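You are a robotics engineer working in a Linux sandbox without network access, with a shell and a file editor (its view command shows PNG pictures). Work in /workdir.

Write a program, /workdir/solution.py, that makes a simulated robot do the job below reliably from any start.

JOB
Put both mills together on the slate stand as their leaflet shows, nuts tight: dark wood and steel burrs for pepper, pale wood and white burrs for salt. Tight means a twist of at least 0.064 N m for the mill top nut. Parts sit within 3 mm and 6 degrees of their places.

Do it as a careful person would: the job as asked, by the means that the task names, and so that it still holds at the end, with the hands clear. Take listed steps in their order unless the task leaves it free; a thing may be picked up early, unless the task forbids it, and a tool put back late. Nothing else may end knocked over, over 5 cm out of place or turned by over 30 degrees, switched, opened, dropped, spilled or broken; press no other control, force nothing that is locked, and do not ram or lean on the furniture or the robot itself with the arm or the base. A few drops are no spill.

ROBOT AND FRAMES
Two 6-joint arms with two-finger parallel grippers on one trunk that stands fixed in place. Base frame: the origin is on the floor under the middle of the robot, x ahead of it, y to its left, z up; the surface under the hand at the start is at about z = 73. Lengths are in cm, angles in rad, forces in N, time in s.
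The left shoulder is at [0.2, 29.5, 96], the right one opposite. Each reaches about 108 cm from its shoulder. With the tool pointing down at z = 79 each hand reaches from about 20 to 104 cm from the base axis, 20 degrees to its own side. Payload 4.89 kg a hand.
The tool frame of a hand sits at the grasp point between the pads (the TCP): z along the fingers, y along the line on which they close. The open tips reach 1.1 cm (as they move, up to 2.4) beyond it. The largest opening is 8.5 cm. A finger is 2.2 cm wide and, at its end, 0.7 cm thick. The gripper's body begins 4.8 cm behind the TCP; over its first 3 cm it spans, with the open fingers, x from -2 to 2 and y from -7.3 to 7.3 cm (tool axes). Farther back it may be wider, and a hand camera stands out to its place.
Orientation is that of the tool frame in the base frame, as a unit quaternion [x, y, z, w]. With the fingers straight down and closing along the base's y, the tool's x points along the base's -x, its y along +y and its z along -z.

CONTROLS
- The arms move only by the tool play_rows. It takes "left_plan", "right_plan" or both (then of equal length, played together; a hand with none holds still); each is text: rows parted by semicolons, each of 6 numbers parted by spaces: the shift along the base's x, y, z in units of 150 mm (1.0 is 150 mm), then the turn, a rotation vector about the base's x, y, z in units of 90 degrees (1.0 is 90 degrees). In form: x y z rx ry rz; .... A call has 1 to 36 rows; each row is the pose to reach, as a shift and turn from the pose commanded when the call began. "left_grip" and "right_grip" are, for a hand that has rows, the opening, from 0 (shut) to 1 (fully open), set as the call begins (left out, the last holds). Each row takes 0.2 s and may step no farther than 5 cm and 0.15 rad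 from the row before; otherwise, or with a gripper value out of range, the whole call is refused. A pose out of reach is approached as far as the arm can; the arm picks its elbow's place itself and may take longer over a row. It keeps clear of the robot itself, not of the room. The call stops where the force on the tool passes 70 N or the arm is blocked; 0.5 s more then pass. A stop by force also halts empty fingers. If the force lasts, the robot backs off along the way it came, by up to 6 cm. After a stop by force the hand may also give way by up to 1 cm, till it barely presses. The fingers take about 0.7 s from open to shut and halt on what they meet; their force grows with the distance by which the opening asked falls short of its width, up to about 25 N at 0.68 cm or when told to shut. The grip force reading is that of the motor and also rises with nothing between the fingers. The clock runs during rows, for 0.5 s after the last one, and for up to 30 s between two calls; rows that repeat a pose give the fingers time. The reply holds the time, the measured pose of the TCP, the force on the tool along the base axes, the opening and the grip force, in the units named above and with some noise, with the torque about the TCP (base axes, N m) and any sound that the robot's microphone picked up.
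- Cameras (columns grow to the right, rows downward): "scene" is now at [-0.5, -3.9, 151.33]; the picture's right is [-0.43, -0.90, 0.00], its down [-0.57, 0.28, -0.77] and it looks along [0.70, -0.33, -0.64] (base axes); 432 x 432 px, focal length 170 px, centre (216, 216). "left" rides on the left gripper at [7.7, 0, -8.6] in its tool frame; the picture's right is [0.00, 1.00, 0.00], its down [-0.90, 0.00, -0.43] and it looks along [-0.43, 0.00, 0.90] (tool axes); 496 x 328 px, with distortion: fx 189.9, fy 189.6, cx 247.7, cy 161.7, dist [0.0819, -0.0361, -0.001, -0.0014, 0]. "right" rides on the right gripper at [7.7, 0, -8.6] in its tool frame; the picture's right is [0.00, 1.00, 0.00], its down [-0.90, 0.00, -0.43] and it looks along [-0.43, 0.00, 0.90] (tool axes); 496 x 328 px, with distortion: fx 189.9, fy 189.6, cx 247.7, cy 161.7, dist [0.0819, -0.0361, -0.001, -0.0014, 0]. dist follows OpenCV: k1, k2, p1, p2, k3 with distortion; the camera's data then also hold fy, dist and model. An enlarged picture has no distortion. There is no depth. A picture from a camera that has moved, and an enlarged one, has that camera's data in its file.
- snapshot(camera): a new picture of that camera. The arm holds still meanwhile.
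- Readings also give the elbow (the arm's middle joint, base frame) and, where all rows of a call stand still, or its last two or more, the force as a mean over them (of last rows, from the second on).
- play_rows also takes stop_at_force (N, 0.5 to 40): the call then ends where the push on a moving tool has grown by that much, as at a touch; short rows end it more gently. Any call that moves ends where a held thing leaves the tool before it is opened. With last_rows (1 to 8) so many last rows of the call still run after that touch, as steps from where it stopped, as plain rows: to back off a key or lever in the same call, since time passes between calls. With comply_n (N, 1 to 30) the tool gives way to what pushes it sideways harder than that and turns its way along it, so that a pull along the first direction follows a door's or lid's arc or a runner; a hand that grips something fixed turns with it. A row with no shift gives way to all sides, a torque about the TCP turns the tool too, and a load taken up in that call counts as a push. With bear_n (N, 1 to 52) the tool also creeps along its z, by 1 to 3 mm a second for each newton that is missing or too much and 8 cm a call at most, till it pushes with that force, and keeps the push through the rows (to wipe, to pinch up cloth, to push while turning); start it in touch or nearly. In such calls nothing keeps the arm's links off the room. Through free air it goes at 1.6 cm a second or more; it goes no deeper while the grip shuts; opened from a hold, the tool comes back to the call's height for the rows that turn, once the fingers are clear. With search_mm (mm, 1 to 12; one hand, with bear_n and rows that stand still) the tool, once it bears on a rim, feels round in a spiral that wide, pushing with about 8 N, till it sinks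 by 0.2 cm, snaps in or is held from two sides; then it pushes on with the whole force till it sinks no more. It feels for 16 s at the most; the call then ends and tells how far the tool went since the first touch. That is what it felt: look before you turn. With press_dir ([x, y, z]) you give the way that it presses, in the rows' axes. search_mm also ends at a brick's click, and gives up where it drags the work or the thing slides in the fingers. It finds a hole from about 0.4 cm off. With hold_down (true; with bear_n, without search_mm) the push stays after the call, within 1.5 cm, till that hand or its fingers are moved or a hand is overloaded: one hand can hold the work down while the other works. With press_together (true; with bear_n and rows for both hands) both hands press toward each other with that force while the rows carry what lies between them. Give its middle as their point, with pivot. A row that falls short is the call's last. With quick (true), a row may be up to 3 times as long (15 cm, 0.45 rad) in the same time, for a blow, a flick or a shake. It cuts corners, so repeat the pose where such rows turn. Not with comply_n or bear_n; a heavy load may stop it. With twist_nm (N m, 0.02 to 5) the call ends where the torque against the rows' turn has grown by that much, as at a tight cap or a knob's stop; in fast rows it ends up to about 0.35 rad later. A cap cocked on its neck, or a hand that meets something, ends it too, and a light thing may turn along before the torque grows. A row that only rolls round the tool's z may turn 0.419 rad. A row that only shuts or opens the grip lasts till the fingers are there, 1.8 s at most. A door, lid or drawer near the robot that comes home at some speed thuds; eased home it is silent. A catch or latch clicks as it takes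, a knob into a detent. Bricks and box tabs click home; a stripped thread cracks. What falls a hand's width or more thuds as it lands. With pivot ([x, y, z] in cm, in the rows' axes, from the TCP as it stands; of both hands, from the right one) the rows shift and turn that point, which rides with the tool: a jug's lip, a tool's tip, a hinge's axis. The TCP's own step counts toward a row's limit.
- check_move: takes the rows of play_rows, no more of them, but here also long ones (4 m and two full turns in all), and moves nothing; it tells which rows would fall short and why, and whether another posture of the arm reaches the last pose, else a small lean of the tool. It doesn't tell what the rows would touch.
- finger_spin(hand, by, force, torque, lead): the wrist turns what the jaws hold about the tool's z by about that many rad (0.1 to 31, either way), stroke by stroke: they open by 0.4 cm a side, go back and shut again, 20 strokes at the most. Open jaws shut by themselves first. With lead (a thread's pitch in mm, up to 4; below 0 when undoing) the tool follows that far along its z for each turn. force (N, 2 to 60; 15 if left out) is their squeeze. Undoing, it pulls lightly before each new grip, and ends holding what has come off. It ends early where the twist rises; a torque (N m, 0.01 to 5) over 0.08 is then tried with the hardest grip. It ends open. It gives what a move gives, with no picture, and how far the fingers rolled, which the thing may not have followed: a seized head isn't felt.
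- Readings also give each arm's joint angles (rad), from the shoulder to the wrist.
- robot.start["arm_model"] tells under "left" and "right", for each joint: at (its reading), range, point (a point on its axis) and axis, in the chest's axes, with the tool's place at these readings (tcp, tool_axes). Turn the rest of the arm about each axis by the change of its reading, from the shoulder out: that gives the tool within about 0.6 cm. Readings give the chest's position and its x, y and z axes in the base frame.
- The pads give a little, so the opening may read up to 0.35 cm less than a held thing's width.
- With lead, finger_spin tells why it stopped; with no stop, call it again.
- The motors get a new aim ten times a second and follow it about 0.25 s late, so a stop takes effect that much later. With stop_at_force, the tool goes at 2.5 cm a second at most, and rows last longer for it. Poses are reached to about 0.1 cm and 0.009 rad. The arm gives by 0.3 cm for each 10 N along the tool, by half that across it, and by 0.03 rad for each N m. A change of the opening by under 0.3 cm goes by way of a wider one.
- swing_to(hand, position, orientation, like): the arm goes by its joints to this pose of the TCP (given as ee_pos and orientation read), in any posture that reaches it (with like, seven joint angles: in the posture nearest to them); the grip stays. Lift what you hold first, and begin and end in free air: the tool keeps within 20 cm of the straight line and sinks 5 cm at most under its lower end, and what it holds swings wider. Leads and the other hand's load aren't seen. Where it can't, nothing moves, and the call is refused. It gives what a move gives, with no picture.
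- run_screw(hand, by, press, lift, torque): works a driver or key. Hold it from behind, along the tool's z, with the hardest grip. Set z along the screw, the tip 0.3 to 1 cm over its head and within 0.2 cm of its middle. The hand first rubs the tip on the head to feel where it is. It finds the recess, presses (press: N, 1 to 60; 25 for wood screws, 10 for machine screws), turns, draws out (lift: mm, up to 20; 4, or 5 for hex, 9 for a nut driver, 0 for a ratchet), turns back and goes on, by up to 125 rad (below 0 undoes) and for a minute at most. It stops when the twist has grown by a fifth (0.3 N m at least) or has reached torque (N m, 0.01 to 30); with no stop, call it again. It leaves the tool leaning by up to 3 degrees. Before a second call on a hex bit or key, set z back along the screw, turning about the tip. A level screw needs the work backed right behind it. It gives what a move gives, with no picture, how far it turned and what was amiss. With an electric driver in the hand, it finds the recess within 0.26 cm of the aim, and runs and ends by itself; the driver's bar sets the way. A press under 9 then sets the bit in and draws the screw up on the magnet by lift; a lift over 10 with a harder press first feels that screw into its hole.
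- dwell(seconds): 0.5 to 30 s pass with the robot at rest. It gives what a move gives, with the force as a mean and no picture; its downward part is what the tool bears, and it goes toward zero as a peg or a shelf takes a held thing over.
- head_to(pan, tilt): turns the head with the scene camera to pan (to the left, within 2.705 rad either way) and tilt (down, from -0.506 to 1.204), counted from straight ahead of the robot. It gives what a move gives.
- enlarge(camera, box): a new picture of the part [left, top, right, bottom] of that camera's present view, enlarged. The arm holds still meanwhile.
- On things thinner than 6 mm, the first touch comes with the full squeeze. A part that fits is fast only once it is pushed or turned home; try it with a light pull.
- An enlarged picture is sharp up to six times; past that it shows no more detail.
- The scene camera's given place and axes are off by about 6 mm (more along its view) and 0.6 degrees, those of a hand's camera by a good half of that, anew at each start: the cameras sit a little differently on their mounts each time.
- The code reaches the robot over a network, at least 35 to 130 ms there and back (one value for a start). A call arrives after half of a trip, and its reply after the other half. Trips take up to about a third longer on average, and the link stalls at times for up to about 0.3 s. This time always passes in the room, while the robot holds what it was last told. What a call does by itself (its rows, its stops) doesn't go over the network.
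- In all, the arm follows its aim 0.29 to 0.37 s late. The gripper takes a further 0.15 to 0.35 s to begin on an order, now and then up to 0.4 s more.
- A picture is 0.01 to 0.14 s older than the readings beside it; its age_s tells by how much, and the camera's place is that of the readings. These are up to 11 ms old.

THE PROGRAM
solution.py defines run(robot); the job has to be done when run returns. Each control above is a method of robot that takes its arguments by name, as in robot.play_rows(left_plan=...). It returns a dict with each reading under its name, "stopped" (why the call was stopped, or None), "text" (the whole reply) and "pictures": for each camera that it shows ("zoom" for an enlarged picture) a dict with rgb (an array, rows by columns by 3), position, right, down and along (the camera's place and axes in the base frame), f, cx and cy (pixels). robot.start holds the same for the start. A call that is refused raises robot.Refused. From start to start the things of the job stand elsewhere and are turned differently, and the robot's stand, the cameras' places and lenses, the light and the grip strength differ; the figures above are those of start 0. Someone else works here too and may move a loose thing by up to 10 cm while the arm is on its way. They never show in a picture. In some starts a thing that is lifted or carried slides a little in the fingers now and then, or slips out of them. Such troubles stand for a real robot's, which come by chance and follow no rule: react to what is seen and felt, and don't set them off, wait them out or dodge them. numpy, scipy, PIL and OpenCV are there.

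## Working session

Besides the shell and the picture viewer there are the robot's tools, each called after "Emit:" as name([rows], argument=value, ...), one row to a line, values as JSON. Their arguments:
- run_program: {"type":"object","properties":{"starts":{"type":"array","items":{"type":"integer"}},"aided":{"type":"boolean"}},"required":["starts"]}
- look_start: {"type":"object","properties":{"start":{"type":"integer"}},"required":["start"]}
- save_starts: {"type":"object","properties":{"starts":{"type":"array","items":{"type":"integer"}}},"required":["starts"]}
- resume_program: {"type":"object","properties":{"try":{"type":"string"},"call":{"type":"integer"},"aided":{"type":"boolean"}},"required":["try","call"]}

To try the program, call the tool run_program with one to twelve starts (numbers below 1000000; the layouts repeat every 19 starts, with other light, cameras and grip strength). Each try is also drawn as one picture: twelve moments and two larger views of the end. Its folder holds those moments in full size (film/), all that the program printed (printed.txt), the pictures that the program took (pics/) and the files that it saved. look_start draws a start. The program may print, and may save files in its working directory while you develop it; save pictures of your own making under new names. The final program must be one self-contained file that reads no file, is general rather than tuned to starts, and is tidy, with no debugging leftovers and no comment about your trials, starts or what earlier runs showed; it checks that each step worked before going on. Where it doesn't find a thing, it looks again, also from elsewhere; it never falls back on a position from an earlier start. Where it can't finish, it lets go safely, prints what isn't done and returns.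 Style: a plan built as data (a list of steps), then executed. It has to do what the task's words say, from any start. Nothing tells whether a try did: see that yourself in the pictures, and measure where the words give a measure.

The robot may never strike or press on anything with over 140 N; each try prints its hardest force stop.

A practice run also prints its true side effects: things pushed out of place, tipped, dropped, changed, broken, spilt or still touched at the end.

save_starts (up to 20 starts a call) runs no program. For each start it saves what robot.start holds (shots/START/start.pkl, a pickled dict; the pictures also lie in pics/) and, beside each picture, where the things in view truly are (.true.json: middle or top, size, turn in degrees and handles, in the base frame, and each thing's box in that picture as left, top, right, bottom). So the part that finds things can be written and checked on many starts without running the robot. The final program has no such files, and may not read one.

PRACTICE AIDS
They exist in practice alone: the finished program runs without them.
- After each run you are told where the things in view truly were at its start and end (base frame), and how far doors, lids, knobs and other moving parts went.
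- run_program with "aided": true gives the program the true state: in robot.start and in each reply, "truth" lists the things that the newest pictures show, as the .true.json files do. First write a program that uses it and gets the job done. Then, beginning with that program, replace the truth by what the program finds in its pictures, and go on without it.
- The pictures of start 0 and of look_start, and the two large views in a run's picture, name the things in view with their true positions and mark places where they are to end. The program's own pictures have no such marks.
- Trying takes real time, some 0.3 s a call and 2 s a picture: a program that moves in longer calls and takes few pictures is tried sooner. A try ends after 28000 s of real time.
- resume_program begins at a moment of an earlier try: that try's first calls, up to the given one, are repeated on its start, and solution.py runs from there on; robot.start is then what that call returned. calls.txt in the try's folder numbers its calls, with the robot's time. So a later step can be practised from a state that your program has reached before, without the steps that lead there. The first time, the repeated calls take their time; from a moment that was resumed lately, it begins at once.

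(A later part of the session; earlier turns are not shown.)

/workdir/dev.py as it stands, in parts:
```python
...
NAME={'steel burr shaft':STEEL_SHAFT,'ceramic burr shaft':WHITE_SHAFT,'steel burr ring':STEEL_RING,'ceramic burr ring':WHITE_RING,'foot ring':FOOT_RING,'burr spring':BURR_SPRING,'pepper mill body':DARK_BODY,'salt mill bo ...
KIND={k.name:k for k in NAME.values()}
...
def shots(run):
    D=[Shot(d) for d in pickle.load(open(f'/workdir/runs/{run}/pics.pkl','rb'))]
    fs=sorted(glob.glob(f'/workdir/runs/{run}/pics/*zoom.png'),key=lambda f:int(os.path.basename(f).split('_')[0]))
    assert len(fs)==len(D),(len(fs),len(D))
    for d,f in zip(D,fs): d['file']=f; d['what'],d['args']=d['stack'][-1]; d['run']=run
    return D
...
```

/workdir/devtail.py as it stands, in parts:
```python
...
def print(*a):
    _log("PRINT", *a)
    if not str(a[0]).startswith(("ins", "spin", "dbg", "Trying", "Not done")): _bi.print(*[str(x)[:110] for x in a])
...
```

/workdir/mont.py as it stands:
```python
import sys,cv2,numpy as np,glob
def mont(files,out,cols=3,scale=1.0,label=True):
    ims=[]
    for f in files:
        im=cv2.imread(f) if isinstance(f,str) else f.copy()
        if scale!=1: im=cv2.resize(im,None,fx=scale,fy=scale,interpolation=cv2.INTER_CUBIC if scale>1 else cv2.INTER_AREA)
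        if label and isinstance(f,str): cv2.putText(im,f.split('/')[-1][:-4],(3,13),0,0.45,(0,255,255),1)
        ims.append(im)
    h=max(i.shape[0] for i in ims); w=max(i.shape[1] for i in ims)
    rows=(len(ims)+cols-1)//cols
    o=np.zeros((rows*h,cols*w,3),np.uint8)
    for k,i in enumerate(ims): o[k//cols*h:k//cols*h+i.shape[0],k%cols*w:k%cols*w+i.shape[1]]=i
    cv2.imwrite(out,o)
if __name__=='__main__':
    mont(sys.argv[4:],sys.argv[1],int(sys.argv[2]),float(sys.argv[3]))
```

View /workdir/runs/014_start34/film.png

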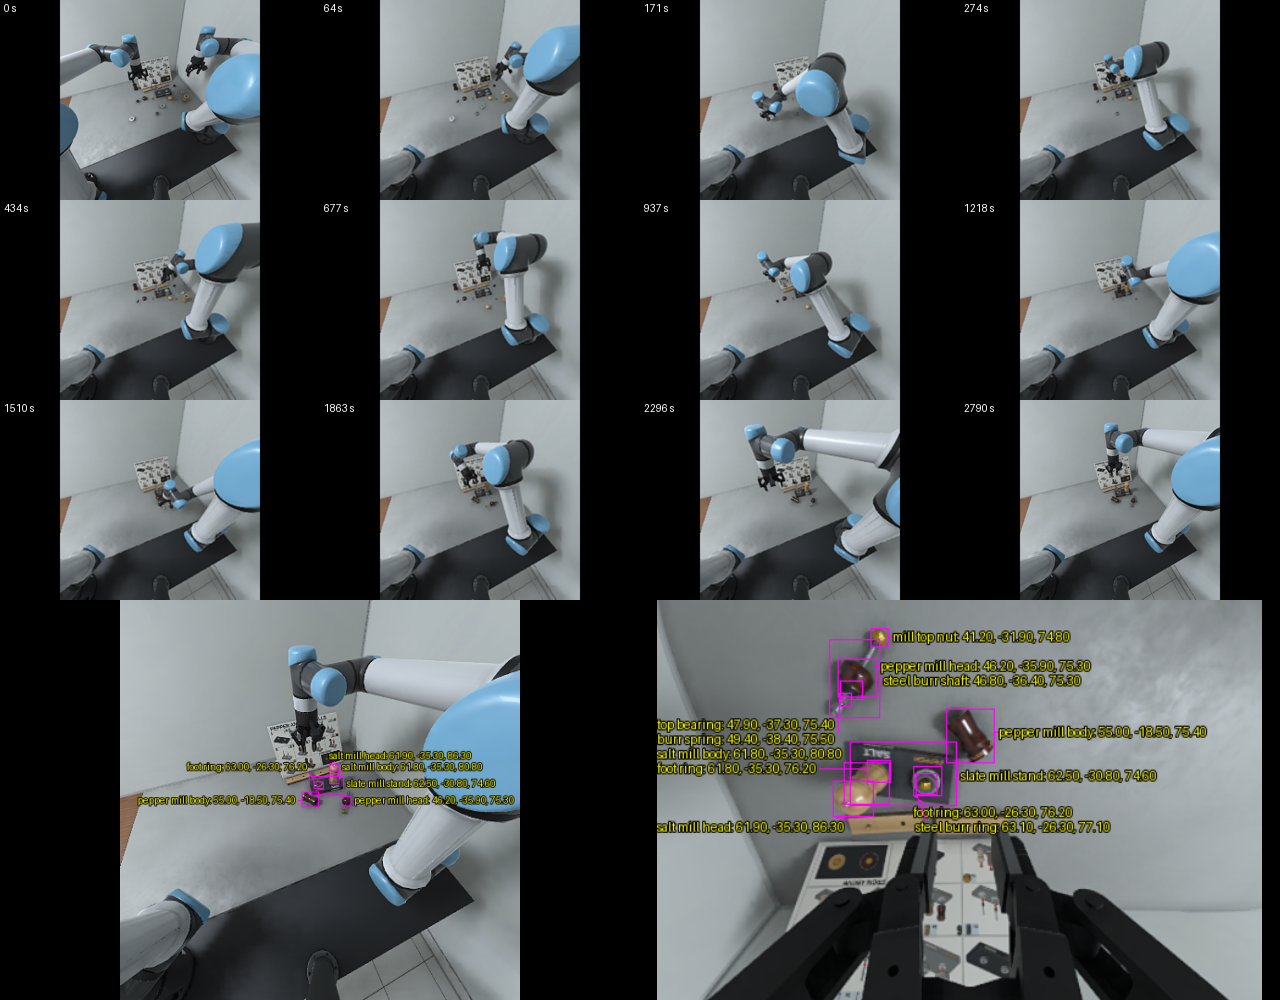

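```bash
cd /workdir && awk -F'[][ ]' '$2>=520 && $2<=700' runs/014_start34/log.txt | cut -c1-260 | head -120
```

```text
[521 t1075] PRINT dbg glance top bearing [ 0.01  0.04 -0.  ] 0.39
[521 t1075]   seated  -> True  cpu0
[521 t1075]  fit  -> True  cpu10
[521 t1075]  fit  1 top bearing
[521 t1075]   find  top bearing 1
[521 t1075]   choose  top bearing [ 61.62 -35.31  83.8 ]
[521 t1075]   choose  -> (G[c1.2 <top bearing [ 67.91 -48.93  73.85] z1.00> pose[ 67.91 -48.93  76.15][0. 0.] pitch0], True)  cpu4
[521 t1075]   take  G[c1.2 <top bearing [ 67.91 -48.93  73.85] z1.00> pose[ 67.91 -48.93  76.15][0. 0.] pitch0]
[524 t1086]     play_rows {'right_grip': 0.5176470588235295} [67.85, -48.96, 82.68] w 4.43 gf 0.1 f [-0.2, 0.2, -0.1] m [0.02, 0.0, 0.02]  {}
[525 t1086]    sighted <top bearing [ 67.91 -48.93  73.85] z1.00> () 0.70 -> [ 68.1  -48.94  73.  ] . cpu0
[530 t1095]     play_rows {'right_grip': 0.29411764705882354} [68.14, -49.04, 76.16] w 3.18 gf 17.9 f [0.5, 0.1, 0.0] m [-0.02, -0.03, 0.01]  {}
[530 t1095]    look_at_load  taken
[532 t1098]   insert  1
[535 t1106]    look_at_load  hover
[539 t1115] PRINT ins top bearing 1 rise 0.3 left 0.29 False [5. 0.] 0 0 0
[539 t1115]   let_go 
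[540 t1116]     play_rows {'right_grip': 0.5152941176470588} [61.65, -35.25, 87.26] w 4.34 gf 0.0 f [-0.1, 1.1, 0.2] m [-0.02, -0.04, -0.03]  {}
[541 t1118]   seated  <top bearing [ 61.62 -35.31  84.65] z1.00> 1
[543 t1122] PRINT dbg glance top bearing [ 0.    0.   -0.04] 0.38
[543 t1122]   seated  -> True  cpu0
[543 t1122]  fit  -> True  cpu5
[543 t1122]  fit  -1 dark head
[543 t1122]   find  dark head -1
[543 t1122]   choose  dark head [ 62.4  -26.15  84.6 ]
[543 t1122]   choose  -> (G[c1.1 <dark head [61.72 -8.43 74.7 ] z1.00> pose[61.72 -8.43 75.64][0. 0.] pitch0], True)  cpu3
[543 t1122]   take  G[c1.1 <dark head [61.72 -8.43 74.7 ] z1.00> pose[61.72 -8.43 75.64][0. 0.] pitch0]
[546 t1132]     play_rows {'right_grip': 0.711764705882353} [61.61, -8.29, 82.17] w 6.06 gf 0.0 f [0.6, -0.2, -0.3] m [0.0, -0.04, 0.0]  {}
[547 t1132]    sighted <dark head [61.72 -8.43 74.7 ] z1.00> () 0.70 -> [61.87 -8.43 73.  ] . cpu0
[553 t1143]     play_rows {'right_grip': 0.488235294117647} [61.91, -8.4, 75.66] w 4.71 gf 13.4 f [0.5, 0.4, -0.8] m [0.04, 0.0, 0.01]  {}
[553 t1143]    look_at_load  taken
[555 t1146]   insert  -1
[557 t1152]    look_at_load  hover
[561 t1162]     play_rows {'stop_at_force': 5} [62.41, -26.16, 87.27] w 4.71 gf 13.5 f [-0.7, -0.2, 0.2] m [0.0, 0.0, 0.0] stopped in row 26 (right hand): the force on the tool changed by as much as was asked; the commanded pose now lies on the row's li {}
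[561 t1162] PRINT ins dark head -1 rise 0.0 left 0.01 True [5. 0.] 0 0 0
[561 t1162]   let_go 
[562 t1163]     play_rows {'right_grip': 0.6952941176470588} [62.41, -26.16, 87.27] w 5.89 gf 0.0 f [1.3, -0.1, -0.5] m [0.01, -0.05, 0.0]  {}
[563 t1165]   seated  <dark head [ 62.4  -26.15  86.3 ] z1.00> -1
[565 t1168] PRINT dbg glance dark head [-0.01 -0.04  0.  ] 0.4
[565 t1168]   seated  -> True  cpu0
[565 t1168]  fit  -> True  cpu4
[565 t1168]  fit  1 pale head
[565 t1168]   find  pale head 1
[565 t1168]   choose  pale head [ 61.62 -35.31  84.6 ]
[565 t1168]   choose  -> (G[c1.0 <pale head [ 41.91 -27.9   74.87] z1.00> pose[ 41.94 -27.91  75.86][0. 0.] pitch0], True)  cpu3
[565 t1168]   take  G[c1.0 <pale head [ 41.91 -27.9   74.87] z1.00> pose[ 41.94 -27.91  75.86][0. 0.] pitch0]
[568 t1178]     play_rows {'right_grip': 0.711764705882353} [41.84, -27.88, 82.35] w 7.58 gf 0.1 f [1.2, 0.2, -0.7] m [-0.02, -0.02, 0.0]  {}
[569 t1178]    sighted <pale head [ 41.91 -27.9   74.87] z1.00> () 0.30 -> [ 41.94 -27.91  73.17] . cpu0
[573 t1187]     play_rows {'right_grip': 0.488235294117647} [41.95, -27.88, 75.81] w 4.8 gf 16.0 f [-1.3, -0.3, 0.3] m [-0.01, -0.03, 0.01]  {}
[573 t1187]    look_at_load  taken
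[575 t1190]   insert  1
[578 t1198]    look_at_load  hover
[585 t1211]     play_rows {'stop_at_force': 5} [61.7, -35.32, 87.38] w 4.78 gf 14.9 f [-0.4, 0.6, -0.1] m [0.0, -0.02, -0.02] stopped in row 25 (right hand): the force on the tool changed by as much as was asked; the commanded pose now lies on the row's li {}
[585 t1211] PRINT ins pale head 1 rise 0.0 left 0.14 True [5. 0.] 0 0 0
[585 t1211]   let_go 
[586 t1212]     play_rows {'right_grip': 0.703529411764706} [61.71, -35.32, 87.39] w 6.01 gf 0.1 f [-0.7, 0.4, -0.4] m [0.0, 0.01, -0.02]  {}
[587 t1214]   seated  <pale head [ 61.62 -35.31  86.3 ] z1.00> 1
[590 t1220] PRINT dbg glance pale head [0.02 0.03 0.11] 0.38
[590 t1220]   seated  -> True  cpu0
[590 t1220]  fit  -> True  cpu4
[590 t1220]  fit  -1 top nut
[590 t1220]   find  top nut -1
[590 t1220]   choose  top nut [ 62.4  -26.15  88.  ]
[590 t1220]   choose  -> (G[c1.3 <top nut [ 48.41 -41.16  73.8 ] z1.00> pose[ 48.41 -41.16  75.81][0. 0.] pitch0], True)  cpu3
[590 t1220]   take  G[c1.3 <top nut [ 48.41 -41.16  73.8 ] z1.00> pose[ 48.41 -41.16  75.81][0. 0.] pitch0]
[593 t1230]     play_rows {'right_grip': 0.37058823529411766} [48.37, -41.16, 82.31] w 3.12 gf 0.0 f [0.2, 0.1, 0.4] m [-0.01, -0.04, 0.0]  {}
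[594 t1230]    sighted <top nut [ 48.41 -41.16  73.8 ] z1.00> () 0.70 -> [ 48.64 -41.2   73.  ] . cpu0
[597 t1237]     play_rows {'right_grip': 0.14705882352941177} [48.63, -41.16, 75.93] w 1.89 gf 18.2 f [-0.9, 0.5, -0.2] m [0.0, -0.01, 0.02]  {}
[597 t1237]    look_at_load  taken
[599 t1239]   insert  -1
[602 t1248]    look_at_load  hover
[609 t1257]     play_rows {'stop_at_force': 3} [62.33, -26.15, 91.76] w 1.84 gf 17.6 f [0.2, 0.6, -0.3] m [0.02, -0.04, -0.02] stopped in row 9 (right hand): the force on the tool changed by as much as was asked; the commanded pose now lies on the row's lin {}
[609 t1257] PRINT ins top nut -1 rise 0.0 left 0.83 True [ 5. -0.] 0 0 0
[616 t1268]     play_rows {'stop_at_force': 3} [62.52, -26.22, 91.75] w 1.84 gf 17.7 f [0.7, 0.3, 0.3] m [0.07, -0.03, -0.03] stopped in row 8 (right hand): the force on the tool changed by as much as was asked; the commanded pose now lies on the row's lin {}
[616 t1268] PRINT ins top nut -1 rise 0.0 left 0.82 True [ 5. -0.] 0.18 0 0
[622 t1277]     play_rows {'stop_at_force': 3} [62.22, -26.14, 91.75] w 1.84 gf 18.2 f [0.5, -0.7, 0.0] m [-0.01, -0.02, -0.03] stopped in row 9 (right hand): the force on the tool changed by as much as was asked; the commanded pose now lies on the row's lin {
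[622 t1277] PRINT ins top nut -1 rise 0.0 left 0.82 True [ 5. -0.] -0.18 0 0
[626 t1283]     play_rows {'stop_at_force': 3} [62.38, -26.06, 91.75] w 1.84 gf 18.2 f [0.0, 0.2, -0.5] m [0.04, 0.0, 0.01] stopped in row 8 (right hand): the force on the tool changed by as much as was asked; the commanded pose now lies on the row's lin {}
[626 t1283] PRINT ins top nut -1 rise 0.0 left 0.82 True [ 5. -0.] 0 0.15 0
[629 t1288]     play_rows {'stop_at_force': 3} [62.35, -26.32, 91.75] w 1.84 gf 18.4 f [0.2, 1.2, 0.7] m [0.05, -0.01, 0.0] stopped in row 9 (right hand): the force on the tool changed by as much as was asked; the commanded pose now lies on the row's lin {}
[629 t1288] PRINT ins top nut -1 rise 0.0 left 0.82 True [ 5. -0.] 0 -0.15 0
[634 t1296]     play_rows {'stop_at_force': 3} [62.77, -26.11, 91.78] w 1.84 gf 17.8 f [0.1, -0.3, -0.1] m [-0.02, -0.02, 0.02] stopped in row 7 (right hand): the force on the tool changed by as much as was asked; the commanded pose now lies on the row's lin {
[634 t1296] PRINT ins top nut -1 rise 0.0 left 0.85 True [ 5. -0.] 0.36 0 0
[639 t1304]     play_rows {'stop_at_force': 3} [62.04, -26.19, 91.77] w 1.84 gf 17.7 f [0.6, -0.2, 0.1] m [0.06, 0.0, 0.0] stopped in row 9 (right hand): the force on the tool changed by as much as was asked; the commanded pose now lies on the row's lin {}
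[639 t1304] PRINT ins top nut -1 rise 0.0 left 0.84 True [ 5. -0.] -0.36 0 0
[641 t1307] PRINT Trying again: the top nut does not go on.
[641 t1307]  fit  -1 top nut
[641 t1307]   set_down 
[644 t1317]     play_rows {'stop_at_force': 4} [42.28, -23.92, 76.25] w 1.94 gf 18.8 f [-0.1, -0.1, 0.8] m [-0.02, 0.05, 0.0] stopped in row 14 (right hand): the force on the tool changed by as much as was asked; the commanded pose now lies on the row's li {}
[644 t1317]    let_go 
[645 t1318]     play_rows {'right_grip': 0.36941176470588233} [42.27, -23.92, 76.25] w 3.19 gf 0.0 f [0.3, 0.4, 0.0] m [0.03, 0.0, -0.01]  {}
[646 t1320]    examine  <top nut [ 42.28 -23.93  73.8 ] z1.00>
[653 t1335]     inspect  <top nut [ 42.28 -23.93  73.8 ] z1.00> (, ) ->  <top nut [ 42.06 -23.89  74.8 ] z-0.07> cpu1
[653 t1335]   find  top nut -1
[653 t1335]   choose  top nut [ 62.4  -26.15  88.  ]
[653 t1335]   choose  -> (G[c1.4 <top nut [ 58.5 -16.9  73.8] z1.00> pose[ 58.5  -16.9   75.81][50.  0.] pitch0], True)  cpu3
[653 t1335]   take  G[c1.4 <top nut [ 58.5 -16.9  73.8] z1.00> pose[ 58.5  -16.9   75.81][50.  0.] pitch0]
[656 t1344]     play_rows {'right_grip': 0.37058823529411766} [58.52, -16.84, 82.37] w 3.19 gf 0.1 f [-0.3, 0.6, 0.8] m [-0.01, -0.02, 0.0]  {}
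[657 t1344]    sighted <top nut [ 58.5 -16.9  73.8] z1.00> () 0.70 -> [ 58.67 -16.84  73.  ] . cpu0
[660 t1351]     play_rows {'right_grip': 0.14705882352941177} [58.66, -16.87, 75.97] w 1.95 gf 17.6 f [0.3, 0.1, -1.2] m [0.01, 0.01, -0.03]  {}
[660 t1351]    look_at_load  taken
[662 t1353]   insert  -1
[665 t1362]    look_at_load  hover
[672 t1373] PRINT ins top nut -1 rise 0.0 left -0.23 False [ 5. -0.] 0 0 0
[672 t1373]   screw  -1
[673 t1394]     finger_spin {'hand': 'right', 'by': 25, 'force': 25, 'torque': 0.1, 'lead': 1.0} [62.39, -26.13, 90.31] w 0.0 gf 18.6 f [-0.3, 0.2, -0.2] m [0.0, 0.01, 0.0] the grip shut on nothing {'fingers rolled': 2.618, 'strokes': 2}
[673 t1394]   screw  -> False  cpu0
[673 t1394]   let_go 
[674 t1396]     play_rows {'right_grip': 0.1411764705882353} [62.39, -26.13, 90.31] w 1.2 gf 0.0 f [0.5, -0.5, 0.8] m [-0.01, 0.0, -0.01]  {}
[675 t1398]   seated  <top nut [ 62.4  -26.15  88.8 ] z1.00> -1
[677 t1401] PRINT dbg glance top nut [ 0.68 -0.39  0.  ] 0.1
[680 t1408] PRINT dbg glance top nut [-0.35 -0.95 -1.04] 0.07
[680 t1408] PRINT dbg seated top nut [ 0.7  -0.43  0.94] 0.12 12.2
[680 t1408]   seated  -> False  cpu1
[680 t1408] PRINT Trying again: the top nut is not in its place.
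[680 t1408]  let_go 
[681 t1409]     play_rows {'right_grip': 0.2823529411764706} [59.38, -25.07, 97.53] w 2.4 gf 0.1 f [-0.2, -0.1, -0.4] m [0.02, -0.05, -0.01]  {}
[682 t1411]  fit  -1 top nut
[682 t1411]   find  top nut -1
[682 t1411]    photograph_around  [ 62.4  -26.15  88.8 ]
[683 t1413]     play_rows {'right_grip': 1.0} [59.37, -25.01, 100.56] w 8.54 gf 0.0 f [-0.1, 0.0, -0.4] m [0.06, 0.01, -0.03]  {}
```

```bash
cd /workdir && awk -F'[][ ]' '$2>=392 && $2<=436' runs/014_start25/log.txt | cut -c1-280 | head -70
```

```text
[392 t793]     play_rows {'right_grip': 0.5176470588235295} [39.27, -49.75, 82.77] w 4.36 gf 0.1 f [-0.8, -0.1, -0.4] m [-0.01, 0.03, 0.0]  {}
[393 t793]    sighted <top bearing [ 38.32 -50.76  73.85] z1.00> () 0.70 -> [ 38.34 -50.91  73.  ] . cpu0
[400 t806]     play_rows {'right_grip': 0.29411764705882354} [38.23, -51.08, 76.38] w 3.21 gf 20.1 f [0.3, 0.0, 0.6] m [-0.05, 0.01, 0.03]  {}
[400 t806]    look_at_load  taken
[402 t808]   insert  1
[404 t813]     play_rows {} [47.14, -43.26, 88.82] w 2.5 gf 0.0 f [-0.2, -0.2, 0.6] m [0.05, -0.06, 0.01] stopped in row 11 (right hand): the held thing left the tool; the commanded pose is now the measured one {}
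[404 t813] PRINT Trying again: the top bearing slipped out of the fingers.
[404 t813]  let_go 
[405 t814]     play_rows {'right_grip': 0.43529411764705883} [47.1, -43.3, 88.79] w 3.71 gf 0.0 f [0.5, -0.3, -1.0] m [-0.03, 0.0, 0.02]  {}
[406 t816]  fit  1 top bearing
[406 t816]   find  top bearing 1
[406 t816]    photograph_around  [ 47.32 -43.18  86.29]
[408 t820]     play_rows {'right_grip': 1.0} [47.08, -43.28, 96.64] w 8.46 gf 0.0 f [-0.8, 0.4, 0.5] m [0.01, -0.02, 0.01]  {}
[420 t845]    photograph_around  -> (, , )  cpu1
[420 t845]    search  (, , ) 0.80
[420 t845]     sighted <pale head [ 53.85 -44.35  74.7 ] z1.00> (, , ) 0.60 -> [ 53.81 -44.39  73.  ] . cpu0
[420 t845]     sighted <top nut [ 43.01 -27.25  73.8 ] z1.00> (, , ) 0.60 -> [ 42.96 -27.29  73.  ] . cpu0
[420 t845]     _search  (<top bearing [ 47.32 -43.18  86.29] z1.00>) upright  (, , ) -> list6  cpu1
[420 t845]     _accept  (<top bearing [ 47.32 -43.18  86.29] z1.00>) ((1.13, top bearing, [ 43.76 -52.    73.  ], )) -> ((<top bearing [ 43.76 -52.    73.85] z1.00>, 1.13))  cpu0
[420 t845]     examine  <top bearing [ 43.76 -52.    73.85] z1.00>
[427 t859]      inspect  <top bearing [ 43.76 -52.    73.85] z1.00> (, ) ->  <top bearing [ 43.87 -52.41  73.85] z-1.00> cpu1
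[427 t859]     _accept  (<top bearing [ 43.87 -52.41  73.85] z-1.00>) () -> ()  cpu0
[427 t859]     _accept  () () -> ()  cpu0
[427 t859]     _accept  () () -> ()  cpu0
[427 t859]     _accept  () () -> ()  cpu0
[427 t859]     _accept  () () -> ()  cpu0
[427 t859]   choose  top bearing [ 65.36 -27.25  83.8 ]
[427 t859]   choose  -> (G[c3.5 <top bearing [ 43.87 -52.41  73.85] z-1.00> pose[ 43.79 -51.49  75.64][-85. -45.] pitch135], False)  cpu10
[427 t859]   take  G[c3.5 <top bearing [ 43.87 -52.41  73.85] z-1.00> pose[ 43.79 -51.49  75.64][-85. -45.] pitch135]
[430 t879]     play_rows {'right_grip': 0.5176470588235295} [43.48, -47.01, 80.39] w 4.5 gf 0.1 f [0.2, -0.6, -0.9] m [0.0, 0.01, -0.02]  {}
[434 t888]     play_rows {'right_grip': 0.29411764705882354} [43.8, -51.5, 75.73] w 3.17 gf 19.7 f [-0.1, 0.4, 0.0] m [-0.03, 0.01, -0.01]  {}
[434 t888]    look_at_load  taken
[436 t890]  fit  -> False  cpu13
[436 t890]  fit  1 top bearing
[436 t890]   set_down 
[436 t890] PRINT Trying again: there is no clear way for the hand.
[436 t890]  fit  1 top bearing
[436 t890]   set_down 
[436 t890] PRINT Trying again: there is no clear way for the hand.
[436 t890]  fit  1 top bearing
[436 t890]   set_down 
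[436 t890] PRINT Trying again: there is no clear way for the hand.
[436 t890]  fit  1 top bearing
[436 t890]   set_down 
[436 t890] PRINT Trying again: there is no clear way for the hand.
[436 t890]  fit  1 top bearing
[436 t890]   set_down 
[436 t890] PRINT Trying again: there is no clear way for the hand.
[436 t890]  fit  1 top bearing
[436 t890]   set_down 
[436 t890] PRINT Trying again: there is no clear way for the hand.
[436 t890]  fit  1 top bearing
[436 t890]   set_down 
[436 t890] PRINT Trying again: there is no clear way for the hand.
[436 t890]  fit  1 top bearing
[436 t890]   set_down 
[436 t890] PRINT Trying again: there is no clear way for the hand.
[436 t890]  fit  1 top bearing
[436 t890]   set_down 
[436 t890] PRINT Trying again: there is no clear way for the hand.
[436 t890]  fit  1 top bearing
[436 t890]   set_down 
[436 t890] PRINT Trying again: there is no clear way for the hand.
[436 t890]  fit  1 top bearing
[436 t890]   set_down 
[436 t890] PRINT Trying again: there is no clear way for the hand.
[436 t890]  fit  1 top bearing
[436 t890]   set_down 
[436 t890] PRINT Trying again: there is no clear way for the hand.
[436 t890] PRINT Could not fit the top bearing of the salt mill: it did not work after many tries.
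```

```bash
cd /workdir && grep -h "ins top nut" runs/014_*/log.txt runs/012*/log.txt | cut -c1-100; grep -h "finger_spin" runs/014_*/log.txt | sed 's/{.hand.*lead.: 1.0}//' | cut -c1-220; cat > t23.py <<'E'
# in-hand truth against belief at 'taken' and 'hover'
from dev import *
for run in sys.argv[1:]:
    for d in shots(run):
        if d.what!='look_at_load' or not d.truth: continue
        n,o,F=d.load; k=KIND[n]; mid=d.place+d.frame@(o+F[:,2]*k.shape.height/2)
        c=[t for t in d.truth if NAME.get(t['name']) is k]
        if not c: print(run,n,d.args,'none'); continue
        t=min(c,key=lambda t:np.linalg.norm(t['centre']-mid)); e=(t['centre']-mid)
        if np.abs(e).max()>0.13 or 'nut' in n: print(run,d.call,n,d.args.strip(),'room',e.round(2),'tool',(e@d.frame).round(2),'w',d.width,t.get('size'),{a:b for a,b in t.items() if a not in('name','centre','box','size')})
E
python t23.py 014_start{31,33,36,32,34,23,25,19} | cut -c1-220
```

```text
[455 t917] PRINT ins top nut -1 rise 0.0 left 0.64 True [ 5. -0.] 0 0 0
[508 t1187] PRINT ins top nut 1 rise 0.0 left 0.63 True [5. 0.] 0 0 0
[424 t870] PRINT ins top nut -1 rise 0.0 left 0.65 True [5. 0.] 0 0 0
[450 t1072] PRINT ins top nut 1 rise 0.0 left 0.63 True [ 5. -0.] 0 0 0
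[428 t925] PRINT ins top nut -1 rise 0.0 left 0.66 True [ 5. -0.] 0 0 0
[465 t1144] PRINT ins top nut 1 rise 0.0 left 0.63 True [5. 0.] 0 0 0
[462 t1008] PRINT ins top nut -1 rise 0.0 left 0.65 True [ 5. -0.] 0 0 0
[530 t1304] PRINT ins top nut 1 rise 0.0 left 0.64 True [ 5. -0.] 0 0 0
[509 t1087] PRINT ins top nut -1 rise 0.0 left 0.64 True [ 5. -0.] 0 0 0
[538 t1303] PRINT ins top nut 1 rise 0.0 left 0.63 True [ 5. -0.] 0 0 0
[609 t1257] PRINT ins top nut -1 rise 0.0 left 0.83 True [ 5. -0.] 0 0 0
[616 t1268] PRINT ins top nut -1 rise 0.0 left 0.82 True [ 5. -0.] 0.18 0 0
[622 t1277] PRINT ins top nut -1 rise 0.0 left 0.82 True [ 5. -0.] -0.18 0 0
[626 t1283] PRINT ins top nut -1 rise 0.0 left 0.82 True [ 5. -0.] 0 0.15 0
[629 t1288] PRINT ins top nut -1 rise 0.0 left 0.82 True [ 5. -0.] 0 -0.15 0
[634 t1296] PRINT ins top nut -1 rise 0.0 left 0.85 True [ 5. -0.] 0.36 0 0
[639 t1304] PRINT ins top nut -1 rise 0.0 left 0.84 True [ 5. -0.] -0.36 0 0
[672 t1373] PRINT ins top nut -1 rise 0.0 left -0.23 False [ 5. -0.] 0 0 0
[498 t1089] PRINT ins top nut -1 rise 0.0 left 0.62 True [5. 0.] 0 0 0
[527 t1305] PRINT ins top nut 1 rise 0.0 left 0.62 True [5. 0.] 0 0 0
[1005 t2050] PRINT ins top nut -1 rise 0.0 left 0.65 True [5. 0.]
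[669 t1329] PRINT ins top nut -1 rise 0.0 left 0.65 True [ 5. -0.]
[702 t1552] PRINT ins top nut 1 rise 0.0 left 0.64 True [ 5. -0.]
[456 t981]     finger_spin  [66.93, -18.67, 91.07] w 3.13 gf 0.1 f [0.4, -0.2, 0.3] m [0.02, -0.02, -0.04]  {'fingers rolled': 18.326, 'strokes': 7}
[458 t1045]     finger_spin  [66.69, -18.5, 90.97] w 3.08 gf 0.1 f [0.5, -0.7, -0.1] m [-0.01, -0.02, 0.03]  {'fingers rolled': 15.708, 'strokes': 6}
[463 t1086]     finger_spin  [66.95, -18.67, 90.92] w 2.95 gf 0.0 f [0.3, -0.3, 0.0] m [-0.04, 0.03, 0.0] the twist at the wrist rose to the torque asked for {'fingers rolled': 4.416, 'strokes': 4}
[509 t1251]     finger_spin  [66.01, -27.83, 91.41] w 3.12 gf 0.0 f [0.0, 0.0, 0.6] m [0.01, 0.04, -0.03]  {'fingers rolled': 18.5, 'strokes': 7}
[517 t1323]     finger_spin  [66.17, -27.82, 91.22] w 3.12 gf 0.0 f [-0.5, 0.8, -0.8] m [-0.01, 0.01, -0.01]  {'fingers rolled': 15.708, 'strokes': 6}
[519 t1360]     finger_spin  [66.05, -27.85, 91.05] w 3.01 gf 0.0 f [0.0, -0.1, -0.5] m [0.0, 0.01, -0.04] the twist at the wrist rose to the torque asked for {'fingers rolled': 3.752, 'strokes': 4}
[425 t934]     finger_spin  [72.89, -19.43, 91.2] w 3.08 gf 0.1 f [-0.1, -0.3, 0.1] m [-0.03, 0.03, -0.01]  {'fingers rolled': 18.326, 'strokes': 7}
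[427 t998]     finger_spin  [72.89, -19.29, 90.95] w 3.08 gf 0.1 f [0.9, 0.2, -0.1] m [-0.01, 0.0, 0.01]  {'fingers rolled': 15.708, 'strokes': 6}
[430 t1035]     finger_spin  [72.96, -19.41, 90.9] w 3.02 gf 0.1 f [-0.3, 0.2, 0.5] m [-0.02, 0.0, 0.0] the twist at the wrist rose to the torque asked for {'fingers rolled': 3.7, 'strokes': 4}
[451 t1136]     finger_spin  [72.6, -28.62, 91.15] w 3.01 gf 0.1 f [0.1, 0.3, 0.6] m [-0.01, -0.01, 0.0]  {'fingers rolled': 18.5, 'strokes': 7}
[452 t1198]     finger_spin  [72.74, -28.6, 90.95] w 3.07 gf 0.1 f [0.2, -0.4, -0.2] m [0.02, 0.0, -0.03]  {'fingers rolled': 15.708, 'strokes': 6}
[456 t1237]     finger_spin  [72.68, -28.56, 90.9] w 3.07 gf 0.1 f [0.6, 0.7, -0.8] m [-0.01, 0.01, -0.07] the twist at the wrist rose to the torque asked for {'fingers rolled': 3.805, 'strokes': 4}
[429 t990]     finger_spin  [61.73, -23.51, 91.28] w 2.96 gf 0.0 f [0.3, -0.9, 0.2] m [0.0, 0.03, 0.0]  {'fingers rolled': 18.326, 'strokes': 7}
[434 t1058]     finger_spin  [61.52, -23.57, 91.16] w 2.96 gf 0.2 f [0.6, -0.3, -0.1] m [0.01, 0.01, -0.02]  {'fingers rolled': 15.708, 'strokes': 6}
[438 t1097]     finger_spin  [61.51, -23.43, 91.12] w 3.01 gf 0.1 f [1.1, 0.0, -0.1] m [-0.02, 0.01, 0.0] the twist at the wrist rose to the torque asked for {'fingers rolled': 3.648, 'strokes': 4}
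[466 t1209]     finger_spin  [61.79, -32.8, 91.24] w 3.04 gf 0.1 f [-0.6, 0.6, 0.5] m [-0.01, 0.0, 0.02]  {'fingers rolled': 18.5, 'strokes': 7}
[471 t1277]     finger_spin  [61.81, -32.76, 91.11] w 2.96 gf 0.0 f [-0.5, 0.1, 0.7] m [0.01, -0.02, 0.03]  {'fingers rolled': 15.708, 'strokes': 6}
[475 t1315]     finger_spin  [61.74, -32.72, 91.11] w 3.02 gf 0.1 f [0.5, 0.2, -0.2] m [-0.02, -0.02, 0.02] the twist at the wrist rose to the torque asked for {'fingers rolled': 3.648, 'strokes': 4}
[463 t1074]     finger_spin  [63.12, -27.19, 91.23] w 2.98 gf 0.0 f [0.2, 0.0, 0.8] m [0.01, 0.01, -0.02]  {'fingers rolled': 18.326, 'strokes': 7}
[468 t1143]     finger_spin  [63.06, -27.17, 91.06] w 3.1 gf 0.1 f [0.4, 0.6, 0.3] m [0.01, 0.04, 0.0]  {'fingers rolled': 15.708, 'strokes': 6}
[473 t1184]     finger_spin  [63.11, -27.16, 91.11] w 3.03 gf 0.0 f [0.3, -1.2, -0.3] m [-0.02, -0.02, 0.02] the twist at the wrist rose to the torque asked for {'fingers rolled': 3.735, 'strokes': 4}
[531 t1371]     finger_spin  [62.82, -36.36, 91.26] w 3.03 gf 0.0 f [-0.4, -0.5, -0.2] m [-0.05, 0.0, 0.0]  {'fingers rolled': 18.5, 'strokes': 7}
[535 t1439]     finger_spin  [62.77, -36.54, 91.18] w 2.94 gf 0.1 f [0.4, 0.1, 0.6] m [-0.02, 0.01, -0.01]  {'fingers rolled': 15.708, 'strokes': 6}
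[540 t1480]     finger_spin  [62.76, -36.44, 91.13] w 2.99 gf 0.1 f [-0.1, -0.5, -0.2] m [0.04, 0.02, -0.02] the twist at the wrist rose to the torque asked for {'fingers rolled': 3.735, 'strokes': 4}
[510 t1155]     finger_spin  [65.25, -14.72, 91.19] w 3.05 gf 0.2 f [-0.1, -0.2, 0.7] m [-0.01, -0.01, -0.01]  {'fingers rolled': 18.151, 'strokes': 7}
[513 t1222]     finger_spin  [65.18, -14.68, 90.96] w 2.96 gf 0.0 f [0.2, 0.1, 0.0] m [-0.01, -0.04, 0.02]  {'fingers rolled': 15.708, 'strokes': 6}
[516 t1260]     finger_spin  [65.22, -14.68, 90.88] w 3.02 gf 0.1 f [0.7, -0.3, 0.1] m [0.02, 0.02, 0.02] the twist at the wrist rose to the torque asked for {'fingers rolled': 3.683, 'strokes': 4}
[539 t1371]     finger_spin  [66.38, -23.82, 91.28] w 2.92 gf 0.0 f [0.3, -0.6, 0.0] m [-0.02, -0.01, 0.03]  {'fingers rolled': 18.326, 'strokes': 7}
[541 t1437]     finger_spin  [66.46, -23.8, 91.24] w 2.98 gf 0.1 f [-0.4, -0.8, 0.2] m [0.0, 0.0, 0.02]  {'fingers rolled': 15.708, 'strokes': 6}
[545 t1479]     finger_spin  [66.37, -23.83, 91.28] w 2.99 gf 0.0 f [0.5, 0.1, 1.1] m [0.03, 0.0, -0.01] the twist at the wrist rose to the torque asked for {'fingers rolled': 4.119, 'strokes': 4}
[673 t1394]     finger_spin  [62.39, -26.13, 90.31] w 0.0 gf 18.6 f [-0.3, 0.2, -0.2] m [0.0, 0.01, 0.0] the grip shut on nothing {'fingers rolled': 2.618, 'strokes': 2}
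[499 t1158]     finger_spin  [65.69, -15.35, 91.12] w 2.94 gf 0.1 f [-0.2, -0.2, 0.2] m [0.01, -0.02, 0.01]  {'fingers rolled': 18.151, 'strokes': 7}
[502 t1225]     finger_spin  [65.79, -15.45, 90.85] w 2.94 gf 0.0 f [-0.1, -0.8, -0.5] m [-0.01, 0.04, 0.01]  {'fingers rolled': 15.708, 'strokes': 6}
[504 t1263]     finger_spin  [65.75, -15.32, 90.79] w 2.99 gf 0.0 f [0.4, -0.5, -0.3] m [-0.02, 0.01, 0.0] the twist at the wrist rose to the torque asked for {'fingers rolled': 3.857, 'strokes': 4}
[528 t1372]     finger_spin  [64.72, -24.54, 91.29] w 3.08 gf 0.1 f [0.1, 0.6, -0.3] m [0.02, 0.01, 0.01]  {'fingers rolled': 18.326, 'strokes': 7}
[530 t1440]     finger_spin  [64.73, -24.53, 91.11] w 3.08 gf 0.0 f [-0.2, -0.1, 1.2] m [0.01, -0.01, 0.01]  {'fingers rolled': 15.708, 'strokes': 6}
[531 t1477]     finger_spin  [64.79, -24.55, 91.12] w 2.95 gf 0.1 f [-0.1, 0.5, 0.7] m [0.03, -0.01, -0.01] the twist at the wrist rose to the torque asked for {'fingers rolled': 3.997, 'strokes': 4}
014_start31 158 steel burr ring taken room [ 0.13  0.02 -0.  ] tool [-0.13  0.01  0.  ] w 3.57 [3.6, 3.6, 1.2] {'yaw': 14.0, 'tilt': 0, 'foot_top_z': [73.0, 74.2]}
014_start31 210 spring taken room [ 0.14 -0.05 -0.  ] tool [-0.14 -0.05  0.  ] w 1.12 [1.2, 1.1, 2.2] {'yaw': 110.0, 'tilt': 0, 'foot_top_z': [73.0, 75.2]}
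014_start31 215 spring hover room [0.14 0.03 0.04] tool [-0.14  0.02 -0.04] w 1.12 [1.2, 1.1, 2.2] {'yaw': 115.0, 'tilt': 0, 'foot_top_z': [90.9, 93.1]}
014_start31 239 spring taken room [0.14 0.01 0.  ] tool [-0.14  0.01 -0.  ] w 1.1 [1.2, 1.1, 2.2] {'yaw': 149.0, 'tilt': 0, 'foot_top_z': [73.0, 75.2]}
014_start31 310 top bearing taken room [0.16 0.02 0.05] tool [-0.16  0.02 -0.05] w 3.17 [3.2, 3.2, 1.7] {'yaw': -35.0, 'tilt': 0, 'foot_top_z': [73.0, 74.7]}
014_start31 420 top nut taken room [-7.    6.78  0.  ] tool [7.   6.78 0.04] w 1.93 [2.0, 1.9, 1.6] {'yaw': -8.0, 'tilt': 0, 'foot_top_z': [73.0, 74.6]}
014_start31 425 top nut hover room [-14.57 -10.7  -17.84] tool [15.42 -9.28 17.92] w 1.93 [2.0, 1.9, 1.6] {'yaw': -8.0, 'tilt': 0, 'foot_top_z': [73.0, 74.6]}
014_start31 455 top nut taken room [ 0.05  0.02 -0.  ] tool [-0.05  0.02  0.  ] w 1.97 [2.0, 1.9, 1.6] {'yaw': -8.0, 'tilt': 0, 'foot_top_z': [73.0, 74.6]}
014_start31 459 top nut hover room [ 0.06  0.04 -0.  ] tool [-0.06  0.03  0.  ] w 1.97 [2.0, 1.9, 1.6] {'yaw': -3.0, 'tilt': 0, 'foot_top_z': [90.8, 92.4]}
014_start33 224 white burr ring hover room [-0.02  0.   -0.47] tool [0.02 0.   0.47] w 3.52 [3.6, 3.6, 1.2] {'yaw': -163.0, 'tilt': 0, 'foot_top_z': [90.2, 91.5]}
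014_start33 379 pale body hover room [-0.16  0.2   0.  ] tool [0.08 0.05 0.24] w 4.76 [5.0, 5.0, 7.6] {'yaw': 50.0, 'tilt': 3, 'foot_top_z': [90.5, 98.4]}
014_start33 502 top nut taken room [-0.06 -0.03 -0.  ] tool [ 0.06 -0.03  0.  ] w 1.97 [2.0, 1.9, 1.6] {'yaw': -66.0, 'tilt': 0, 'foot_top_z': [73.0, 74.6]}
014_start33 506 top nut hover room [-0.    0.   -0.02] tool [-0.    0.    0.02] w 1.97 [2.0, 1.9, 1.6] {'yaw': -61.0, 'tilt': 0, 'foot_top_z': [90.8, 92.4]}
014_start33 528 top nut taken room [ 0.04 -0.01  0.  ] tool [-0.04 -0.01  0.  ] w 2.0 [2.0, 1.9, 1.6] {'yaw': -156.0, 'tilt': 0, 'foot_top_z': [73.0, 74.6]}
014_start33 533 top nut hover room [-0.03 -0.02 -0.04] tool [ 0.04 -0.01  0.04] w 1.93 [2.0, 1.9, 1.6] {'yaw': -141.0, 'tilt': 1, 'foot_top_z': [90.7, 92.3]}
014_start36 105 foot ring hover room [-0.13  0.03  0.04] tool [ 0.13  0.04 -0.05] w 4.96 [5.0, 5.0, 1.6] {'yaw': -37.0, 'tilt': 0, 'foot_top_z': [78.3, 79.9]}
014_start36 215 white burr ring hover room [ 0.03 -0.04 -0.21] tool [-0.13 -0.04  0.17] w 3.5 [3.6, 3.6, 1.2] {'yaw': -163.0, 'tilt': 1, 'foot_top_z': [90.5, 91.8]}
014_start36 489 top nut taken room [0.06 0.02 0.  ] tool [-0.06  0.02  0.  ] w 1.9 [2.0, 1.9, 1.6] {'yaw': -70.0, 'tilt': 0, 'foot_top_z': [73.0, 74.6]}
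014_start36 494 top nut hover room [ 0.03 -0.01 -0.05] tool [-0.03 -0.01  0.05] w 1.9 [2.0, 1.9, 1.6] {'yaw': -66.0, 'tilt': 0, 'foot_top_z': [90.8, 92.3]}
014_start36 519 top nut taken room [11.05 22.27 15.  ] tool [-11.14  22.23 -15.  ] w 2.0 [2.0, 1.9, 1.6] {'yaw': -73.0, 'tilt': 0, 'foot_top_z': [88.0, 89.6]}
014_start36 524 top nut hover room [ 1.02  9.05 -2.8 ] tool [-1.8   8.94  2.77] w 2.0 [2.0, 1.9, 1.6] {'yaw': -73.0, 'tilt': 0, 'foot_top_z': [88.0, 89.6]}
014_start32 247 spring taken room [0.16 0.02 0.  ] tool [-0.16  0.02  0.  ] w 1.14 [1.2, 1.1, 2.2] {'yaw': -71.0, 'tilt': 0, 'foot_top_z': [73.0, 75.2]}
014_start32 450 top nut taken room [-0.01 -0.    0.  ] tool [ 0.01 -0.   -0.  ] w 1.98 [2.0, 1.9, 1.6] {'yaw': -22.0, 'tilt': 0, 'foot_top_z': [73.0, 74.6]}
014_start32 455 top nut hover room [-0.01 -0.01 -0.03] tool [ 0.01 -0.01  0.03] w 1.98 [2.0, 1.9, 1.6] {'yaw': -17.0, 'tilt': 0, 'foot_top_z': [90.8, 92.4]}
014_start32 490 top nut taken room [ 7.57 35.96 15.  ] tool [ 22.63  24.64 -21.35] w 2.01 [2.0, 1.9, 1.6] {'yaw': -22.0, 'tilt': 0, 'foot_top_z': [88.0, 89.6]}
014_start32 518 top nut taken room [21.08  8.84 15.  ] tool [-21.19   8.89 -14.82] w 1.97 [2.0, 1.9, 1.6] {'yaw': -22.0, 'tilt': 0, 'foot_top_z': [88.0, 89.6]}
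014_start32 523 top nut hover room [ 0.29  9.17 -2.78] tool [-1.08  9.1   2.8 ] w 1.97 [2.0, 1.9, 1.6] {'yaw': -22.0, 'tilt': 0, 'foot_top_z': [88.0, 89.6]}
014_start34 88 foot ring taken room [-0.16 -0.04  0.02] tool [ 0.16 -0.03 -0.03] w 5.02 [5.0, 5.0, 1.6] {'yaw': -120.0, 'tilt': 0, 'foot_top_z': [73.0, 74.6]}
014_start34 148 steel burr shaft taken room [-0.15 -0.06  0.05] tool [ 0.15 -0.06 -0.05] w 0.61 [2.0, 2.0, 13.3] {'yaw': -88.0, 'tilt': 0, 'foot_top_z': [73.6, 86.9]}
014_start34 175 white burr shaft taken room [-0.2  -0.04  0.05] tool [ 0.2  -0.04 -0.05] w 0.59 [2.0, 2.0, 13.3] {'yaw': -86.0, 'tilt': 0, 'foot_top_z': [73.7, 86.9]}
014_start34 180 white burr shaft hover room [-0.16  0.04  0.03] tool [ 0.16  0.01 -0.03] w 0.59 [2.0, 2.0, 13.3] {'yaw': -95.0, 'tilt': 0, 'foot_top_z': [78.9, 92.2]}
014_start34 574 pale head taken room [-0.01 -0.04 -0.17] tool [ 0.01 -0.04  0.17] w 4.8 [4.9, 4.9, 3.4] {'yaw': -67.0, 'tilt': 0, 'foot_top_z': [73.0, 76.4]}
014_start34 598 top nut taken room [-0.14 -0.04  0.  ] tool [ 0.14 -0.04 -0.  ] w 1.89 [2.0, 1.9, 1.6] {'yaw': -70.0, 'tilt': 0, 'foot_top_z': [73.0, 74.6]}
014_start34 603 top nut hover room [-0.07  0.03 -0.06] tool [0.07 0.03 0.06] w 1.89 [2.0, 1.9, 1.6] {'yaw': -65.0, 'tilt': 0, 'foot_top_z': [90.7, 92.3]}
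014_start34 661 top nut taken room [-16.59  -7.04   0.9 ] tool [16.12  8.05 -0.94] w 1.95 [2.0, 1.9, 1.6] {'yaw': -86.0, 'tilt': 94, 'foot_top_z': [73.5, 76.0]}
014_start34 666 top nut hover room [-20.39   2.29 -16.9 ] tool [20.18  4.18 16.8 ] w 1.95 [2.0, 1.9, 1.6] {'yaw': -86.0, 'tilt': 94, 'foot_top_z': [73.5, 76.0]}
014_start34 747 top nut taken room [ 0.04  0.01 -0.  ] tool [-0.04  0.    0.01] w 1.92 [2.0, 1.9, 1.6] {'yaw': -87.0, 'tilt': 94, 'foot_top_z': [73.5, 76.0]}
014_start34 826 top nut taken room [ 0.03  0.02 -0.12] tool [-0.02  0.    0.12] w 1.9 [2.0, 1.9, 1.6] {'yaw': -57.0, 'tilt': 94, 'foot_top_z': [73.5, 76.0]}
014_start34 910 top nut taken room [-0.09  0.12  0.06] tool [ 0.04  0.15 -0.06] w 2.08 [2.0, 1.9, 1.6] {'yaw': -131.0, 'tilt': 94, 'foot_top_z': [73.5, 76.0]}
014_start34 1014 top nut taken room [-0.   -0.06 -0.15] tool [ 0.01 -0.01  0.16] w 2.0 [2.0, 1.9, 1.6] {'yaw': 180.0, 'tilt': 94, 'foot_top_z': [73.4, 76.2]}
014_start34 1104 top nut taken room [ 0.    0.01 -0.1 ] tool [-0.01  0.01  0.1 ] w 1.92 [2.0, 1.9, 1.6] {'yaw': -56.0, 'tilt': 94, 'foot_top_z': [73.5, 76.0]}
014_start34 1189 top nut taken room [ 0.04 -0.   -0.06] tool [-0.03  0.02  0.06] w 1.94 [2.0, 1.9, 1.6] {'yaw': -130.0, 'tilt': 94, 'foot_top_z': [73.5, 76.0]}
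014_start34 1416 top nut taken room [ 0.06 -0.02 -0.14] tool [-0.06  0.03  0.14] w 1.88 [2.0, 1.9, 1.6] {'yaw': -134.0, 'tilt': 94, 'foot_top_z': [73.5, 76.0]}
014_start23 225 spring hover room [0.16 0.05 0.03] tool [-0.17  0.04 -0.03] w 1.16 [1.2, 1.1, 2.2] {'yaw': 56.0, 'tilt': 0, 'foot_top_z': [90.9, 93.1]}
014_start23 241 spring taken room [ 0.13 -0.02 -0.  ] tool [-0.13 -0.02  0.  ] w 1.16 [1.2, 1.1, 2.2] {'yaw': -167.0, 'tilt': 0, 'foot_top_z': [73.0, 75.2]}
014_start23 245 spring hover room [0.15 0.01 0.  ] tool [-0.15 -0.01  0.  ] w 1.16 [1.2, 1.1, 2.2] {'yaw': -162.0, 'tilt': 0, 'foot_top_z': [90.8, 93.0]}
014_start23 288 pale body taken room [ 0.03 -0.17 -0.  ] tool [-0.14 -0.06  0.08] w 4.69 [5.0, 5.0, 7.6] {'yaw': -56.0, 'tilt': 0, 'foot_top_z': [73.0, 80.6]}
014_start23 410 top nut taken room [ 0.12  0.03 -0.  ] tool [-0.12  0.03  0.  ] w 2.01 [2.0, 1.9, 1.6] {'yaw': 21.0, 'tilt': 0, 'foot_top_z': [73.0, 74.6]}
014_start23 415 top nut hover room [ 0.11  0.04 -0.07] tool [-0.12  0.03  0.07] w 2.01 [2.0, 1.9, 1.6] {'yaw': 26.0, 'tilt': 0, 'foot_top_z': [90.8, 92.3]}
014_start23 442 top nut taken room [-7.31 15.54 15.  ] tool [  5.88  16.14 -14.99] w 2.0 [2.0, 1.9, 1.6] {'yaw': 19.0, 'tilt': 0, 'foot_top_z': [88.0, 89.6]}
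014_start23 447 top nut hover room [ 0.36  9.13 -2.75] tool [-1.13  9.04  2.81] w 2.0 [2.0, 1.9, 1.6] {'yaw': 19.0, 'tilt': 0, 'foot_top_z': [88.0, 89.6]}
014_start25 341 pale body hover room [ 0.14  0.03 -0.  ] tool [-0.13  0.01  0.06] w 4.73 [5.0, 5.0, 7.6] {'yaw': -78.0, 'tilt': 0, 'foot_top_z': [90.8, 98.4]}
014_start19 445 top nut taken room [0.04 0.02 0.  ] tool [-0.04  0.02 -0.  ] w 2.01 [2.0, 1.9, 1.6] {'yaw': 92.0, 'tilt': 0, 'foot_top_z': [73.0, 74.6]}
014_start19 450 top nut hover room [ 0.05  0.03 -0.05] tool [-0.05  0.03  0.05] w 2.01 [2.0, 1.9, 1.6] {'yaw': 97.0, 'tilt': 0, 'foot_top_z': [90.7, 92.3]}
014_start19 478 top nut taken room [-1.26 31.16 15.  ] tool [-20.79  14.39 -23.63] w 2.0 [2.0, 1.9, 1.6] {'yaw': 89.0, 'tilt': 0, 'foot_top_z': [88.0, 89.6]}
014_start19 501 top nut taken room [22.92 17.26 15.  ] tool [-22.86  17.29 -15.06] w 2.01 [2.0, 1.9, 1.6] {'yaw': 89.0, 'tilt': 0, 'foot_top_z': [88.0, 89.6]}
014_start19 505 top nut hover room [ 0.9   9.16 -2.87] tool [-1.72  9.05  2.85] w 2.01 [2.0, 1.9, 1.6] {'yaw': 89.0, 'tilt': 0, 'foot_top_z': [88.0, 89.6]}
```

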